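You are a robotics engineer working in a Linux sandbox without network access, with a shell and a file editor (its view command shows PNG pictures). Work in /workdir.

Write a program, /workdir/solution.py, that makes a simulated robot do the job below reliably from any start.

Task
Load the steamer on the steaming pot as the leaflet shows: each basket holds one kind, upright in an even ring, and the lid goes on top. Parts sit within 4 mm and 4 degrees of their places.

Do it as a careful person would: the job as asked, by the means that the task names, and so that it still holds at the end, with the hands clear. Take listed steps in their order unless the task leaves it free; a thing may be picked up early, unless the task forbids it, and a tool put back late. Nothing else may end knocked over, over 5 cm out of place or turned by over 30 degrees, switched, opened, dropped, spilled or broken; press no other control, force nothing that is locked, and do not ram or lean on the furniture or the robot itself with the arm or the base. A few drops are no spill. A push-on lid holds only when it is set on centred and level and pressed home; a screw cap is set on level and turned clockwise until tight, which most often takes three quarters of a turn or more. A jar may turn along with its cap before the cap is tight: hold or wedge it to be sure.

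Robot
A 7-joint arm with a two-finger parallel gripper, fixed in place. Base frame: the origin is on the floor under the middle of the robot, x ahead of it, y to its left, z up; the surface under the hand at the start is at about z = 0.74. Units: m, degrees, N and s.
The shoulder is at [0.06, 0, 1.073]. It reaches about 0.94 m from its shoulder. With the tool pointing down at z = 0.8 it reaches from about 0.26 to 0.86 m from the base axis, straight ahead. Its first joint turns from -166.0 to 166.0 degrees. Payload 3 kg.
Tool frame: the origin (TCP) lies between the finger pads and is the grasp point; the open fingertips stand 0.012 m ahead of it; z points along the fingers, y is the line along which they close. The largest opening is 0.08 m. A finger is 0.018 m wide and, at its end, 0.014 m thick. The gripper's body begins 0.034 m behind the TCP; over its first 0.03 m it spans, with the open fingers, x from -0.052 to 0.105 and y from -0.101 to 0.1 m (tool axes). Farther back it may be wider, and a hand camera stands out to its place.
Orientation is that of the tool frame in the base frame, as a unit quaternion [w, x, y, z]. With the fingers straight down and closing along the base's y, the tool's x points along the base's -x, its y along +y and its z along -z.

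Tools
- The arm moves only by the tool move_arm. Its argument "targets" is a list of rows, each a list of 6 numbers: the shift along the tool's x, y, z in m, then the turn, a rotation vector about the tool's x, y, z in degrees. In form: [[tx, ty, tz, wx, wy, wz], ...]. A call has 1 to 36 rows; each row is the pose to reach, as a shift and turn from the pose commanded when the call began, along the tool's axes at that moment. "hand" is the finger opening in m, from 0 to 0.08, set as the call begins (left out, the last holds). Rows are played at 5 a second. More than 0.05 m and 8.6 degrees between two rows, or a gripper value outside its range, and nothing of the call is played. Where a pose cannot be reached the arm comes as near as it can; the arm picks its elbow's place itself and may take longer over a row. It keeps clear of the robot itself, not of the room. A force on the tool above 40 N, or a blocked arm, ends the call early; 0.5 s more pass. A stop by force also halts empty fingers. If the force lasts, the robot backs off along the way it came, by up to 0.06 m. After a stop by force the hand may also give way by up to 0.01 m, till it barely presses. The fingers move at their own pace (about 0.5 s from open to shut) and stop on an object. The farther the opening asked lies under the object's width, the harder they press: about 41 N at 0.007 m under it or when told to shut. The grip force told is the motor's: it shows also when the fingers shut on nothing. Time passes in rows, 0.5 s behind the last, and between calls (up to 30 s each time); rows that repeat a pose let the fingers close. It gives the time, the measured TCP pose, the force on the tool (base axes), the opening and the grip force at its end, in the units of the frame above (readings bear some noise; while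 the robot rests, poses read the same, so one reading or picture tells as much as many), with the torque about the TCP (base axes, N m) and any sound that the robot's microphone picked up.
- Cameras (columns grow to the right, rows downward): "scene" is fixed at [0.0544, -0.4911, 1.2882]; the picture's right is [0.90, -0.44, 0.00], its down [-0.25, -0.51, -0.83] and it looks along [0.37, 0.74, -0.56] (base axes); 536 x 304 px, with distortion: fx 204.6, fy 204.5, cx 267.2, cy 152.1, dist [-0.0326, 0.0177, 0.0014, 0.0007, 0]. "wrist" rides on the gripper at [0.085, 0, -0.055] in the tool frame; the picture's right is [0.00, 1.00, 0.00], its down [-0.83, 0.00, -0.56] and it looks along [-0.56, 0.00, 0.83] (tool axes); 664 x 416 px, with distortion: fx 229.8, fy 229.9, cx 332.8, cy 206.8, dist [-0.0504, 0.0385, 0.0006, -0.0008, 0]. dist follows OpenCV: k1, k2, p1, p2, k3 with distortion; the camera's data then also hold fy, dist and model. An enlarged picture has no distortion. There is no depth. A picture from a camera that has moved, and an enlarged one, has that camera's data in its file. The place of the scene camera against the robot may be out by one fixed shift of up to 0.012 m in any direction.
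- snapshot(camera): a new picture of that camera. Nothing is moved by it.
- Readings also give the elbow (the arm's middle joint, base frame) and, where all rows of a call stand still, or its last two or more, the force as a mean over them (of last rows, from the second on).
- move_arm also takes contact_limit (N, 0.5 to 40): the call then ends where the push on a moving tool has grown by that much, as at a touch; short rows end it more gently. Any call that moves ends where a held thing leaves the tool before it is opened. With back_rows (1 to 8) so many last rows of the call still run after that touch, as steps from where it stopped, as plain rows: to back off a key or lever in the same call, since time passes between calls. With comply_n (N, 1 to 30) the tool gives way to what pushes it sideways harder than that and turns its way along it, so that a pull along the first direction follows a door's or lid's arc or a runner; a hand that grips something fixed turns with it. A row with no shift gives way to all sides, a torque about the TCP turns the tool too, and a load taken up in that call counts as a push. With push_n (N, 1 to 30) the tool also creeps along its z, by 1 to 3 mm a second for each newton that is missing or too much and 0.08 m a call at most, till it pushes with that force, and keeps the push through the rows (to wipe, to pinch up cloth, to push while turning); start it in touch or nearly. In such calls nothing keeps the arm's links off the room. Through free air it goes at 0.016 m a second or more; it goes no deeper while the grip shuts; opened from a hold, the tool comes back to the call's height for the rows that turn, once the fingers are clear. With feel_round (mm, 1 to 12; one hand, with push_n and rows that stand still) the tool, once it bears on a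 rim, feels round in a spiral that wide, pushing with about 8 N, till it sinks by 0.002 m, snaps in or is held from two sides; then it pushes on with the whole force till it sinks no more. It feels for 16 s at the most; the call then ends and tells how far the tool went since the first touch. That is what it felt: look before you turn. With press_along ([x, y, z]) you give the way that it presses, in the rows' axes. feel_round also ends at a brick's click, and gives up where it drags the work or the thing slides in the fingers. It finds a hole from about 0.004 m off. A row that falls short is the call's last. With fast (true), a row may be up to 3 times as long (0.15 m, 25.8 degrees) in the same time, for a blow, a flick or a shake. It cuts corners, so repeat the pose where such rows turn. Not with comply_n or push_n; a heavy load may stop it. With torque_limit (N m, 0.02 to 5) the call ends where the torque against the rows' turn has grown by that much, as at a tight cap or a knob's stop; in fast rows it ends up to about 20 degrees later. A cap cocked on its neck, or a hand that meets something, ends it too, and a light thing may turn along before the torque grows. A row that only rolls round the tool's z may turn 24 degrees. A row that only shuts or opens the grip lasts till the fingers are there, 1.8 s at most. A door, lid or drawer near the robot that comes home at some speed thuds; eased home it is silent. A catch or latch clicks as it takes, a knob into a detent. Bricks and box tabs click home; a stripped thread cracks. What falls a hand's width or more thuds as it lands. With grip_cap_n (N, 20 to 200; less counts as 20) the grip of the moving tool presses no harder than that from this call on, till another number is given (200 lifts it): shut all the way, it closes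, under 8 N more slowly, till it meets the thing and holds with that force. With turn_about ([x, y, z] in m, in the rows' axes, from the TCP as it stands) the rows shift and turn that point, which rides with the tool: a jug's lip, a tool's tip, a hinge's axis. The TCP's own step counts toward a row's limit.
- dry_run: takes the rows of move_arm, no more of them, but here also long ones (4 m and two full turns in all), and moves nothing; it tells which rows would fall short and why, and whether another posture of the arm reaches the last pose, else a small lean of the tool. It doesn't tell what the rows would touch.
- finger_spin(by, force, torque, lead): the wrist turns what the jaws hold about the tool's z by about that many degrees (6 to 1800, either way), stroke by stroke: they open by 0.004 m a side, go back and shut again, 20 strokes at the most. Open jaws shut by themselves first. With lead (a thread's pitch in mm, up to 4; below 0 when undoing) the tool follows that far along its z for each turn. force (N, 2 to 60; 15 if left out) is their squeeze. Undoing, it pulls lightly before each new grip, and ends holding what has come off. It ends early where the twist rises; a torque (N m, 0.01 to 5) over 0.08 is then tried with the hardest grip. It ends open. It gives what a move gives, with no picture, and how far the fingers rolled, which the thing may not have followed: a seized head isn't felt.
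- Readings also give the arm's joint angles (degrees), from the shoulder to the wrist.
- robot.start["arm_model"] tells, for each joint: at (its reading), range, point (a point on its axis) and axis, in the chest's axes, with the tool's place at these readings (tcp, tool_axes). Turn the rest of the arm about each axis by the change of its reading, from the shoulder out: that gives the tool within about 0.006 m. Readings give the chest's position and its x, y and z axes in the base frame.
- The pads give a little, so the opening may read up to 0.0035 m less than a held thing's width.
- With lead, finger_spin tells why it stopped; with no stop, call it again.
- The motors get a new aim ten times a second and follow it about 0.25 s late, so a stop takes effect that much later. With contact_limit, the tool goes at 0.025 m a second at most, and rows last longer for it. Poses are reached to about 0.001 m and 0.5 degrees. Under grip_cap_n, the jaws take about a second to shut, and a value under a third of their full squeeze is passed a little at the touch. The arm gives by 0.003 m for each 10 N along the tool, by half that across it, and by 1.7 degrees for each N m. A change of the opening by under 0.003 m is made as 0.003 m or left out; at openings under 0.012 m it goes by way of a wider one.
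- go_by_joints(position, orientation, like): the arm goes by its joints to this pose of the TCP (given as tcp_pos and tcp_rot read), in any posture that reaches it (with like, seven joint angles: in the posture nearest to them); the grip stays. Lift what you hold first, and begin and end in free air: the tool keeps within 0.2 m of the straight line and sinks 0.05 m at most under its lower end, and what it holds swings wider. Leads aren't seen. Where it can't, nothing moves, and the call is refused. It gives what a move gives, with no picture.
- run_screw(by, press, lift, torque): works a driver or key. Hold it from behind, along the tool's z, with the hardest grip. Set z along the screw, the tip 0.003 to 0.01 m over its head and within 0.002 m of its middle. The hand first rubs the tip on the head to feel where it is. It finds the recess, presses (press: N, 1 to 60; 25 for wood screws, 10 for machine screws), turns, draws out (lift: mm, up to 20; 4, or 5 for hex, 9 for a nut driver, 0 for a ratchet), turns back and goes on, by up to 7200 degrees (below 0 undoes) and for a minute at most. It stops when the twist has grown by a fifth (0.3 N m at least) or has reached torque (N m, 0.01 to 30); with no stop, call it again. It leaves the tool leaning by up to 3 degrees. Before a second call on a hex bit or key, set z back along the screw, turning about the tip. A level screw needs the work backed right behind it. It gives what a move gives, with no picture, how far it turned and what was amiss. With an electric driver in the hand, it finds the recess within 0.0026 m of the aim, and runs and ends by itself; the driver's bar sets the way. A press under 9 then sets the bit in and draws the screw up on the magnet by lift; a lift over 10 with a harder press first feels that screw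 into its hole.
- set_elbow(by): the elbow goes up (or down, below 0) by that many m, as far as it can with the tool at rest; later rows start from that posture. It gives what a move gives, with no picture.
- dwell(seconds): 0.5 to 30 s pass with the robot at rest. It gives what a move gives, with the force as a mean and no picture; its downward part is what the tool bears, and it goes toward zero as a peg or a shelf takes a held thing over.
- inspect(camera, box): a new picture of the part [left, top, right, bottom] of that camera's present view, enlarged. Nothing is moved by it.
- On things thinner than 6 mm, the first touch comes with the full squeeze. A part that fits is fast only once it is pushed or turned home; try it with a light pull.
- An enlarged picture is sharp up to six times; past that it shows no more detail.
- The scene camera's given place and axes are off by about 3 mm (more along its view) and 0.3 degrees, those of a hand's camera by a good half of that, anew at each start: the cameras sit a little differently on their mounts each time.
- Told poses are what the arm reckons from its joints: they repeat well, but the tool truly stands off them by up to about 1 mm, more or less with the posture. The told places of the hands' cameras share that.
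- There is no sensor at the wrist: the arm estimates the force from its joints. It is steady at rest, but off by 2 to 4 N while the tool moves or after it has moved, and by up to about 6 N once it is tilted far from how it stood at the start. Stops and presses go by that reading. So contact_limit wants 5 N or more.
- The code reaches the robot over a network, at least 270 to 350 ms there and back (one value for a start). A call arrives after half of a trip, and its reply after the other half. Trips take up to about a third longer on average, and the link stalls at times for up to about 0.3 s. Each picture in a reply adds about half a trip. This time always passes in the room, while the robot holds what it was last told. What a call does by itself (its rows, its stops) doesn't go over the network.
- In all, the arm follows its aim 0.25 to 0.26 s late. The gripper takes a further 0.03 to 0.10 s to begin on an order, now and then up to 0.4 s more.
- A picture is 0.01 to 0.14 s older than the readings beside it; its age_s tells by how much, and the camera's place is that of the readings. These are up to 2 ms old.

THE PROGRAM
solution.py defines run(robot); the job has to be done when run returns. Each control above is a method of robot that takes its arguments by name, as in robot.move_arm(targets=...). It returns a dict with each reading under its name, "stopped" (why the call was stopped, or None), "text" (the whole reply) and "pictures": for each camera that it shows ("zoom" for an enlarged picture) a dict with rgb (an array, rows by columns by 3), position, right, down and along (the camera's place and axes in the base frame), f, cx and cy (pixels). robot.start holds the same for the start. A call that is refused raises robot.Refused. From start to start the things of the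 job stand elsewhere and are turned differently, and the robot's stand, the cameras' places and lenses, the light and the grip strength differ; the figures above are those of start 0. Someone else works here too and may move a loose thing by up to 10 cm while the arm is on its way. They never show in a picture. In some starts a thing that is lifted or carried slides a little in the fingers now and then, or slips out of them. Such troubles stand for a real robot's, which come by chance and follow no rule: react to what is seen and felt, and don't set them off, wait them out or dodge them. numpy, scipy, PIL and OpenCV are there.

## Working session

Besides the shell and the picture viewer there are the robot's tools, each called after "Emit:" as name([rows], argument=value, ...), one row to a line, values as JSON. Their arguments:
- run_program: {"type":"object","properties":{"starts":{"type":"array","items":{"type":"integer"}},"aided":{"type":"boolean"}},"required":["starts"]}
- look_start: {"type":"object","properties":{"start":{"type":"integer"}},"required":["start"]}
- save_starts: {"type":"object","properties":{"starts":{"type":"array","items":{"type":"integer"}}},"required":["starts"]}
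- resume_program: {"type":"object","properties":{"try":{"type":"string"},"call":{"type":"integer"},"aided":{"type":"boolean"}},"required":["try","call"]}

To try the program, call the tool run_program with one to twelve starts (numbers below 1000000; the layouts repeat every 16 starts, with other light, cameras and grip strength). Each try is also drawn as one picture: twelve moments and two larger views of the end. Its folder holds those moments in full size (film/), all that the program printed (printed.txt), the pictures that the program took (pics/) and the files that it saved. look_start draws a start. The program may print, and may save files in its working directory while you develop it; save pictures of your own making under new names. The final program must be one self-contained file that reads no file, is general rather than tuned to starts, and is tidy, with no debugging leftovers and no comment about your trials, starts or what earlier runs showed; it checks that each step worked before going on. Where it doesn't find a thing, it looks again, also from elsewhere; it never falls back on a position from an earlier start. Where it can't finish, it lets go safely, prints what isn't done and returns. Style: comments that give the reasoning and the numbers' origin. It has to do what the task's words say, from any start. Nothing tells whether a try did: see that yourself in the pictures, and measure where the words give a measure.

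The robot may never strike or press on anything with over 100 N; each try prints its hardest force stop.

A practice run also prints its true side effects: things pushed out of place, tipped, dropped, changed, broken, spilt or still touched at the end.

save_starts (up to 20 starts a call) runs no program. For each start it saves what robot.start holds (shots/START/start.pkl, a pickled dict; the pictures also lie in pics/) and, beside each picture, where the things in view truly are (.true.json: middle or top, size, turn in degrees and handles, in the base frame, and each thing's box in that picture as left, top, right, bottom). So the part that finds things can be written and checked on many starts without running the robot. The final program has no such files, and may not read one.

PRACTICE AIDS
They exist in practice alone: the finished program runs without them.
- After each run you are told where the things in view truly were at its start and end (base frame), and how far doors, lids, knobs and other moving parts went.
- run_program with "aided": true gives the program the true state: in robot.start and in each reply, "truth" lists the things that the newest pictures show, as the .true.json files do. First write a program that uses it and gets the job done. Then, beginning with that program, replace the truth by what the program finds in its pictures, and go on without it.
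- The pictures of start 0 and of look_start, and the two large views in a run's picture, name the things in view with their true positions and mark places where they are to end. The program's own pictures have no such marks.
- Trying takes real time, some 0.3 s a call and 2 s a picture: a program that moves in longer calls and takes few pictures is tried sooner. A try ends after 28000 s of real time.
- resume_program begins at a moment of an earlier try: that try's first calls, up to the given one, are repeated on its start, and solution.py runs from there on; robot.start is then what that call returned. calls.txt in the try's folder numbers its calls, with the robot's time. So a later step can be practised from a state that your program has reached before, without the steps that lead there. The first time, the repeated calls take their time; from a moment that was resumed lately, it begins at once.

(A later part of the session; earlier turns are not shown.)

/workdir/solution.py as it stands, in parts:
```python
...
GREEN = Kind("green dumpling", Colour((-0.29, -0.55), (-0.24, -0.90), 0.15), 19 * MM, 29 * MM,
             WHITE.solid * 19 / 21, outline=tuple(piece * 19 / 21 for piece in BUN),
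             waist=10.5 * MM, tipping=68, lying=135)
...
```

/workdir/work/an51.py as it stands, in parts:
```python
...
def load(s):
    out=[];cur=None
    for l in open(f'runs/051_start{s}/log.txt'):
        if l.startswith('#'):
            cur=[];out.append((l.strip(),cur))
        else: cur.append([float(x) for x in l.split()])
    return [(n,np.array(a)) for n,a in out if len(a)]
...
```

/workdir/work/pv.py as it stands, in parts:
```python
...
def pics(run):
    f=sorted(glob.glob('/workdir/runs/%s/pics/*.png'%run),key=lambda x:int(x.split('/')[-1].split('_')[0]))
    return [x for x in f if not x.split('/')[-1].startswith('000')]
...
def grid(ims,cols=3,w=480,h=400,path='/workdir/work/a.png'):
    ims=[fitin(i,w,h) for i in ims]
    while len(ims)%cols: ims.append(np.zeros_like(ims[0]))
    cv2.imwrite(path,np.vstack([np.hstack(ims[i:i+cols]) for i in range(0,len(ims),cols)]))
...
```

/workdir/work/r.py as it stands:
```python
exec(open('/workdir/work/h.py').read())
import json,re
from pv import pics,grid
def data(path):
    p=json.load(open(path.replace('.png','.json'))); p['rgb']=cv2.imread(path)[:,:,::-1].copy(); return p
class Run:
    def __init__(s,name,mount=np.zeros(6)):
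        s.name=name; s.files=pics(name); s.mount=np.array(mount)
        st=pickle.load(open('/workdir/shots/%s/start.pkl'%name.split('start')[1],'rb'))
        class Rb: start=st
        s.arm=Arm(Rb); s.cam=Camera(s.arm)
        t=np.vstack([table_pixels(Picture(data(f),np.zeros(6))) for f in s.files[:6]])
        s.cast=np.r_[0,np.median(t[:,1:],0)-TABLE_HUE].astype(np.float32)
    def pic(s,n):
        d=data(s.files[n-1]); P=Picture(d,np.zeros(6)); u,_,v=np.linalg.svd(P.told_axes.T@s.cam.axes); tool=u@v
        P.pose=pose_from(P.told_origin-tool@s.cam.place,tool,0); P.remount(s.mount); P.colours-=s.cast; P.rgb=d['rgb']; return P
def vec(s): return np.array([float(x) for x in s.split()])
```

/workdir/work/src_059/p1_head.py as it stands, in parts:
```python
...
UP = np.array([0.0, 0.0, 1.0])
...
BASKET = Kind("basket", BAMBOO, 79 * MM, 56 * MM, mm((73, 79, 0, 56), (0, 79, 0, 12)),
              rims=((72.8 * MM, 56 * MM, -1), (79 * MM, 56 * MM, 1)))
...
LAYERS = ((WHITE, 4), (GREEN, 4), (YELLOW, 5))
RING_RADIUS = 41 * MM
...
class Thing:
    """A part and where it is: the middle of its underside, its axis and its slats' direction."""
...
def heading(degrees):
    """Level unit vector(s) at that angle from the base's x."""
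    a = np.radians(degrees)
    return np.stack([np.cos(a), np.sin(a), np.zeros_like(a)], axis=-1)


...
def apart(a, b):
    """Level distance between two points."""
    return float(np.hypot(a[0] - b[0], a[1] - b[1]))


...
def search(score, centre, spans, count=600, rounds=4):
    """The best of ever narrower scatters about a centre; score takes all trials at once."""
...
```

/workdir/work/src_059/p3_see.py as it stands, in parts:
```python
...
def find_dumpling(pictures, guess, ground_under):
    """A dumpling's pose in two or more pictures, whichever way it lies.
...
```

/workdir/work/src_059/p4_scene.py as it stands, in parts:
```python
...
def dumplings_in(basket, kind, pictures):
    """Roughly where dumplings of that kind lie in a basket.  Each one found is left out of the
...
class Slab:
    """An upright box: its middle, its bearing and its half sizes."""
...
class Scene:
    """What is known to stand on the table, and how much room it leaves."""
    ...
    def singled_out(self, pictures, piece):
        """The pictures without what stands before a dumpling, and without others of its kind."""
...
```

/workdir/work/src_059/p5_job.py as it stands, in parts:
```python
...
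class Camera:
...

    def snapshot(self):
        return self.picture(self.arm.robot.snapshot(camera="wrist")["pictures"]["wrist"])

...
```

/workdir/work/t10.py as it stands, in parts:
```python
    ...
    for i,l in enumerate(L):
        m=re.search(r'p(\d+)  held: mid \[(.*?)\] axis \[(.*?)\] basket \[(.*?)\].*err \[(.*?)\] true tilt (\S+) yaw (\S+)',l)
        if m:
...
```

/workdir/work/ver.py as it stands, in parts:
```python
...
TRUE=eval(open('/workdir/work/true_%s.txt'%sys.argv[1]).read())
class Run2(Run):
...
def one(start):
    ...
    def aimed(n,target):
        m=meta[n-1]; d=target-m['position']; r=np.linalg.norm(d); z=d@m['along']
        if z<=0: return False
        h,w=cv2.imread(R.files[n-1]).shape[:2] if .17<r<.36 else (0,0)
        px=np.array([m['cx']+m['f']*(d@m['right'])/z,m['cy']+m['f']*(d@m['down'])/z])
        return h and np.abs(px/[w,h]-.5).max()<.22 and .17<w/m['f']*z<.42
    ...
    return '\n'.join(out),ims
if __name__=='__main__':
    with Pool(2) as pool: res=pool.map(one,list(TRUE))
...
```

```bash
cd /workdir/work && cmp ../solution.py sol_059.py && echo same && cat > true_060.txt <<'E'
{115:(0.432,0.476,-45,[(0.432,0.476,-44),(0.433,0.475,-44),(0.431,0.475,135)]),
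116:(0.321,0.399,-46,[(0.321,0.399,-46),(0.321,0.399,-47),(0.322,0.399,-47)]),
117:(0.351,0.384,-48,[(0.351,0.384,-48),(0.351,0.382,-48),(0.350,0.384,-48)]),
118:(0.461,0.425,-46,[(0.462,0.426,-45),(0.462,0.426,-45),(0.461,0.425,-46)]),
119:(0.515,0.393,-54,[(0.514,0.392,-54),(0.515,0.392,-53),(0.514,0.394,126)]),
120:(0.463,-0.427,-133,[(0.463,-0.427,-132),(0.464,-0.428,-133),(0.464,-0.428,47)]),
121:(0.389,0.431,-45,[(0.388,0.432,-44),(0.388,0.431,-45),(0.389,0.432,-45)]),
122:(0.456,0.479,-45,[(0.455,0.480,-45),(0.455,0.480,-44),(0.457,0.478,135)]),
123:(0.465,0.346,-42,[(0.465,0.346,-42),(0.466,0.348,-41),(0.466,0.346,138)]),
124:(0.439,0.474,-41,[(0.439,0.475,-41),(0.438,0.474,-41),(0.439,0.475,-40)]),
125:(0.357,0.465,-45,[(0.356,0.466,-46),(0.358,0.464,-45),(0.357,0.465,-45)]),
126:(0.457,0.416,136,[(0.457,0.416,-45),(0.456,0.418,-45),(0.457,0.418,136)])}
E
timeout 560 python3 ver.py 060 | grep -v mount | cut -c1-140
```

```text
same
   w pic 74  vs basket [0.7 0.9 0.8 0.5]  vs pot [0.1 1.5 0.8 0.9]  tilt [0.1 0.1 0.  0. ] agree 0.62
   g pic 122  vs basket [1.2 0.6 1.5 1.1]  vs pot [1.5 0.5 0.6 0.4]  tilt [0.1 0.1 0.1 0.1] agree 0.81
   y pic 174  vs basket [1.2 1.  1.4 0.8 0.3]  vs pot [0.9 1.8 2.  2.  1.3]  tilt [0.1 0.1 0.1 0.1 0.2] agree 0.69
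   w pic 73  vs basket [1.1 1.1 1.1 0.4]  vs pot [1.1 1.1 1.1 0.4]  tilt [0.1 0.1 0.  0. ] agree 0.61
   g pic 122  vs basket [0.2 0.7 0.8 0.8]  vs pot [0.6 1.2 1.1 0.3]  tilt [0.1 0.1 0.1 0.1] agree 0.72
   y pic 199  vs basket [1.8 1.4 1.5 2.  1.1]  vs pot [1.5 1.1 1.4 1.3 0.1]  tilt [0.2 0.2 0.2 0.2 0.1] agree 0.61
   w pic 78  vs basket [0.  0.8 0.7 0.7]  vs pot [0.  0.8 0.7 0.7]  tilt [0.2 0.1 0.1 0.1] agree 0.72
   g pic 131  vs basket [0.5 1.  1.2 0.4]  vs pot [1.6 1.1 1.2 1.7]  tilt [0.  0.1 0.1 0.1] agree 0.88
   y pic 189  vs basket [0.3 1.  1.  0.3 0.9]  vs pot [1.  1.5 1.3 1.3 1.8]  tilt [0.1 0.2 0.2 0.1 0.2] agree 0.68
   w pic 122  vs basket [0.6 0.1 0.5 0.1]  vs pot [2.1 0.9 1.5 1. ]  tilt [0.  0.1 0.1 0. ] agree 0.85
   g pic 170  vs basket [1.5 1.  1.  0.7]  vs pot [2.2 1.7 1.1 0.6]  tilt [0.1 0.1 0.1 0.1] agree 0.93
   y pic 226  vs basket [1.1 0.6 0.9 0.8 0.2]  vs pot [1.1 0.6 0.9 0.8 0.2]  tilt [0.1 0.1 0.2 0.1 0.2] agree 0.75
   w pic 87  vs basket [0.5 0.6 1.2 1.3]  vs pot [0.9 1.1 1.9 1.7]  tilt [0.1 0.1 0.1 0. ] agree 0.75
   g pic 134  vs basket [0.7 0.7 0.7 0.2]  vs pot [1.1 0.9 0.8 1.1]  tilt [0.1 0.1 0.1 0.1] agree 0.90
   y pic 184  vs basket [1.2 0.4 1.  0.6 0.7]  vs pot [0.8 1.  1.  1.5 2. ]  tilt [0.1 0.1 0.1 0.1 0.1] agree 0.64
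   w pic 63  vs basket [1.  0.4 1.4 0.6]  vs pot [1.2 1.  2.1 0.1]  tilt [0.1 0.  0.1 0.1] agree 0.89
   g pic 130  vs basket [1.2 0.8 0.2 0.6]  vs pot [1.7 2.  1.6 2. ]  tilt [0.  0.1 0.1 0.1] agree 0.89
   y pic 181  vs basket [0.4 0.4 0.3 0.8 0.6]  vs pot [1.6 1.8 1.7 2.2 1.5]  tilt [0.2 0.2 0.1 0.1 0.1] agree 0.68
   w pic 96  vs basket [2.2 0.5 0.2 0.2]  vs pot [3.1 0.8 1.9 2.2]  tilt [0.1 0.1 0.  0. ] agree 0.78
   g pic 144  vs basket [1.  0.4 0.9 1.8]  vs pot [1.6 0.8 0.2 2.8]  tilt [0.1 0.1 0.1 0.1] agree 0.85
   y pic 195  vs basket [0.8 1.  1.1 0.4 0.4]  vs pot [1.5 0.4 1.7 1.3 1.2]  tilt [0.1 0.1 0.1 0.1 0.1] agree 0.61
   w pic 60  vs basket [1.4 2.2 0.6 0.3]  vs pot [2.2 3.3 0.9 1.5]  tilt [0.1 0.1 0.  0. ] agree 0.76
   g pic 113  vs basket [1.7 0.2 0.9 0.6]  vs pot [1.  0.9 1.3 2.5]  tilt [0.1 0.1 0.1 0.1] agree 0.90
   y pic 172  vs basket [1.8 1.7 1.2 0.6 3. ]  vs pot [0.8 0.6 0.5 0.9 1.8]  tilt [0.1 0.1 0.2 0.2 0.1] agree 0.58
   w pic 66  vs basket [1.  0.2 0.3 0.7]  vs pot [1.  0.2 0.3 0.7]  tilt [0.  0.  0.1 0.1] agree 0.92
   g pic 122  vs basket [3.7 1.  0.5 0.5]  vs pot [3.8 1.6 2.1 1.7]  tilt [12.9  0.1  0.1  0.1] agree 0.83
   y pic 174  vs basket [1.3 0.8 1.1 1.3 0.5]  vs pot [1.4 1.7 1.  0.9 1. ]  tilt [0.2 0.1 0.3 0.1 0.1] agree 0.68
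   w pic 80  vs basket [2.4 1.4 1.  0.2]  vs pot [2.6 2.3 1.6 1. ]  tilt [13.   0.2  0.1  0.1] agree 0.74
   g pic 166  vs basket [1.4 1.1 2.3 2.5]  vs pot [0.7 1.8 2.4 1.6]  tilt [ 0.1  0.1 10.7 12. ] agree 0.79
   y pic 222  vs basket [1.  1.8 0.6 1.3 1.1]  vs pot [1.5 2.7 1.2 2.  2.5]  tilt [0.2 0.4 0.3 0.3 0.2] agree 0.64
   w pic 75  vs basket [1.5 0.9 0.6 1.3]  vs pot [0.9 1.7 1.7 0.8]  tilt [0.1 0.1 0.  0. ] agree 0.69
   g pic 118  vs basket [0.6 0.7 0.2 1.4]  vs pot [1.5 0.9 1.4 1.1]  tilt [0.1 0.1 0.1 0.1] agree 0.90
   y pic 168  vs basket [0.5 0.5 0.4 0.6 0.3]  vs pot [0.5 0.5 0.4 0.6 0.3]  tilt [0.1 0.1 0.  0.1 0.1] agree 0.64
   w pic 98  vs basket [0.8 1.3 1.6 0.6]  vs pot [1.5 0.8 1.1 1.2]  tilt [0.1 0.1 0.2 0.1] agree 0.88
   g pic 146  vs basket [2.1 2.2 0.8 1. ]  vs pot [1.5 1.  1.7 1.5]  tilt [0.1 0.1 0.1 0.1] agree 0.67
   y pic 204  vs basket [0.4 0.5 1.6 1.6 0.2]  vs pot [2.  1.6 1.7 1.6 1.9]  tilt [0.3 0.2 0.1 0.2 0.2] agree 0.68
```

View /workdir/work/rings_060.png

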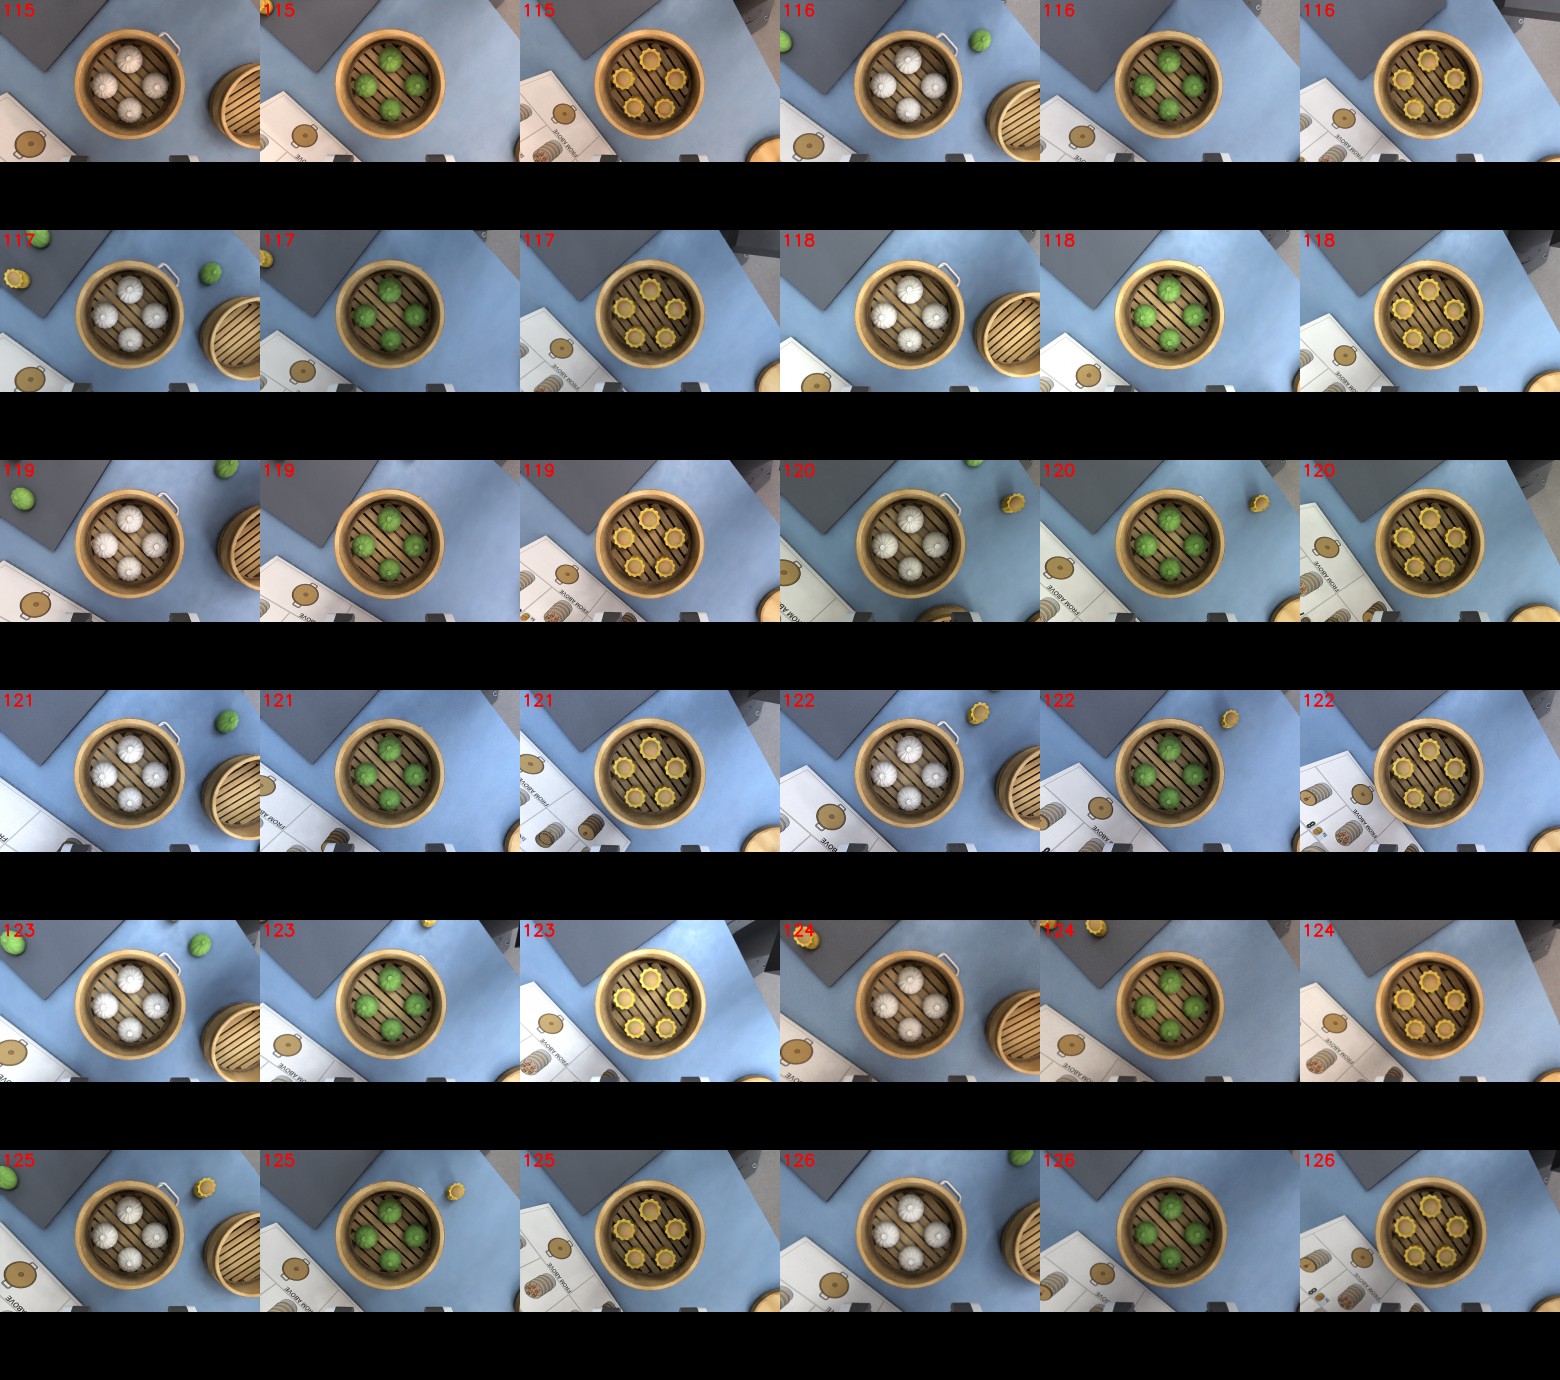

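```bash
cd /workdir/work && cat > v60.py <<'E'
import sys; sys.argv=['','060']
exec(open('ver.py').read().split("if __name__")[0])
import re
ims=[]
for start,L,n,k in ((123,1,122,1),(124,0,80,1),(124,1,166,2)):
    mount=[float(v) for v in re.search(r'\[(.*?)\]',one(start)[0]).group(1).split()]
    kind=LAYERS[L][0]; x,y,turn,bs=TRUE[start]; R=Run2('060_start%d'%start); R.mount=np.array(mount)*1e-3
    b=Thing(BASKET,np.array([*bs[L][:2],.792+.048*L]),UP,bs[L][2]); P=[R.pic(n),R.pic(n+1)]
    sc=Scene(); sc.stack=[b]; sc.slate=Slab(np.zeros(3),0,np.ones(3)*.01); sc.loaded=dumplings_in(b,kind,P)
    for j in range(k):
        C=[R.pic(n+2+2*j),R.pic(n+3+2*j)]; m=json.load(open(R.files[n+2+2*j].replace('.png','.json'))); ims+=[c.rgb[:,:,::-1] for c in C]
        def px(g):
            d=g.middle-m['position']; z=d@m['along']; return abs(m['cx']+m['f']*(d@m['right'])/z-332)+abs(m['cy']+m['f']*(d@m['down'])/z-207)
        g=min(sc.loaded,key=px); f,a=find_dumpling(sc.singled_out(C,g),g,sc.ground_under)
        Q=np.array([x,y,0])+RING_RADIUS*heading(turn+45+90*np.arange(4))
        print(start,kind.name,'px %.0f close views: tilt %.1f off %.1f agree %.2f'%(px(g),f.tilt,1e3*min(apart(q,f.foot) for q in Q),a))
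C=[l.split() for l in open('/workdir/runs/060_start118/calls.txt')]
idx=[int(c[0]) for c in C if c[-1] in('inspect','snapshot')]; P=pics('060_start118')
s=''.join(c[-1][0] for c in C); i=s.index('ddddmmddddmmddddmmdddd'); print('miss at call',i,s[i-12:i+50])
j=max(q for q,c in enumerate(idx) if c<i+1); ims+=[cv2.imread(P[q]) for q in (j-3,j-2,j-1,j)]
grid(ims,4,380,245)
E
python3 v60.py
```

```text
123 green dumpling px 59 close views: tilt 0.1 off 2.6 agree 1.00
124 white bun px 75 close views: tilt 0.0 off 2.3 agree 0.88
124 green dumpling px 62 close views: tilt 0.1 off 1.1 agree 0.87
124 green dumpling px 1253 close views: tilt 0.0 off 2.7 agree 0.00
miss at call 97 mimimmmimimmddddmmddddmmddddmmddddmmddddmmmmgsgsgsgsgsgsgsgsgs
```

View /workdir/work/a.png

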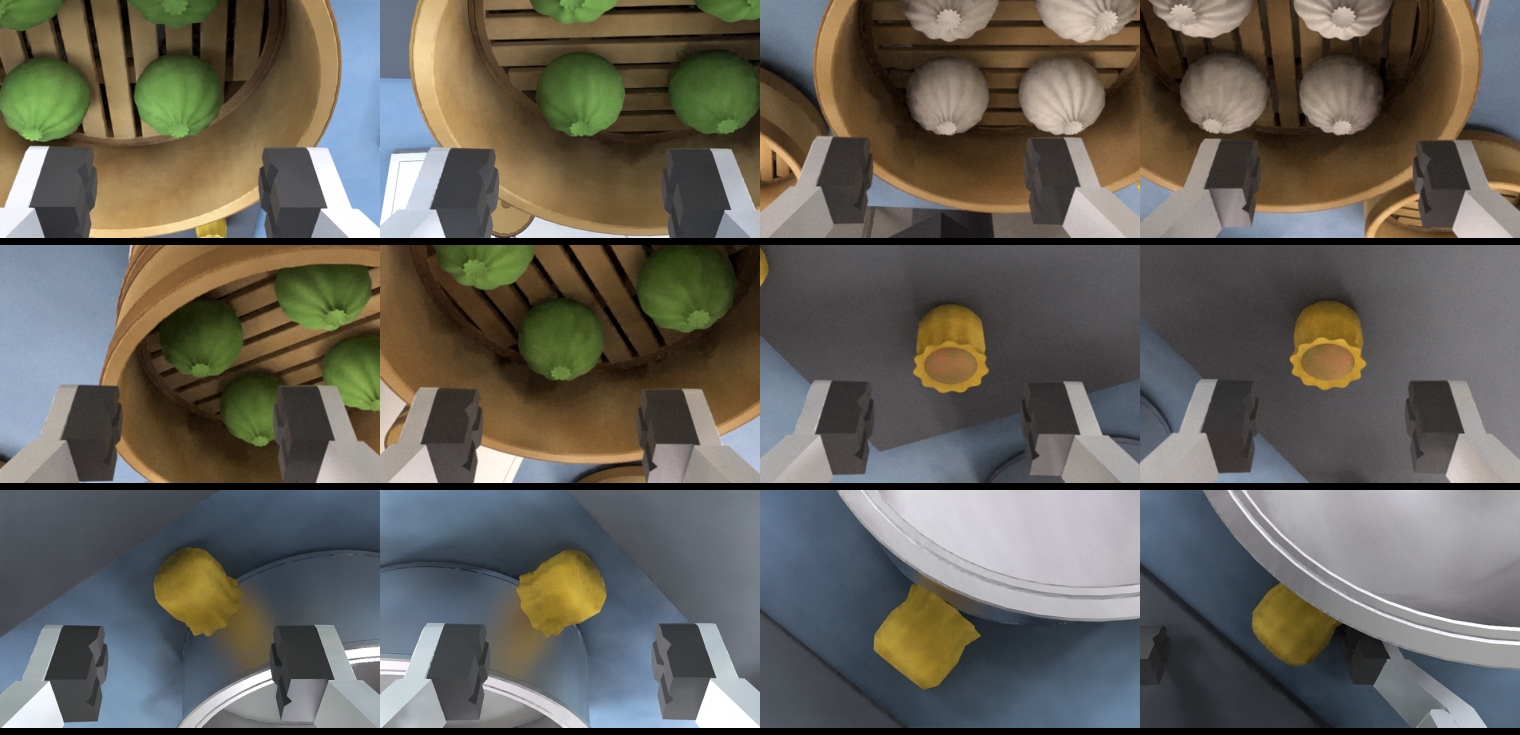

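```bash
cd /workdir/work && cat > v61.py <<'E'
import sys; sys.argv=['','060']
exec(open('ver.py').read().split("if __name__")[0])
import re
start=124; mount=[float(v) for v in re.search(r'\[(.*?)\]',one(start)[0]).group(1).split()]
x,y,turn,bs=TRUE[start]; R=Run2('060_start%d'%start); R.mount=np.array(mount)*1e-3
b=Thing(BASKET,np.array([*bs[1][:2],.84]),UP,bs[1][2]); P=[R.pic(n) for n in (166,167,168,169)]
sc=Scene(); sc.stack=[b]; sc.slate=Slab(np.zeros(3),0,np.ones(3)*.01); sc.loaded=dumplings_in(b,GREEN,P[:2])
Q=np.array([x,y,0])+RING_RADIUS*heading(turn+45+90*np.arange(4))
for g in sc.loaded:
    f,a=find_dumpling(sc.singled_out(P,g),g,sc.ground_under)
    print('four views: tilt %.1f off %.1f agree %.2f'%(f.tilt,1e3*min(apart(q,f.foot) for q in Q),a))
E
python3 v61.py; cd ..; cmp solution.py work/sol_059.py && python3 -c "import ast;ast.parse(open('solution.py').read());print('final ok')"; grep -c 'development log\|open(' solution.py; grep -h slipped runs/059_*/printed.txt runs/060_*/printed.txt | sed 's/.*: the //; s/ slipped.*//' | sort | uniq -c; grep -l slipped runs/059_*/printed.txt runs/060_*/printed.txt | wc -l
```

```text
four views: tilt 0.1 off 0.5 agree 0.71
four views: tilt 0.1 off 2.1 agree 0.00
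four views: tilt 0.1 off 1.8 agree 0.82
four views: tilt 0.1 off 1.1 agree 0.81
final ok
0
      2 basket
      1 green dumpling
      1 lid
      6 yellow dumpling
5
```

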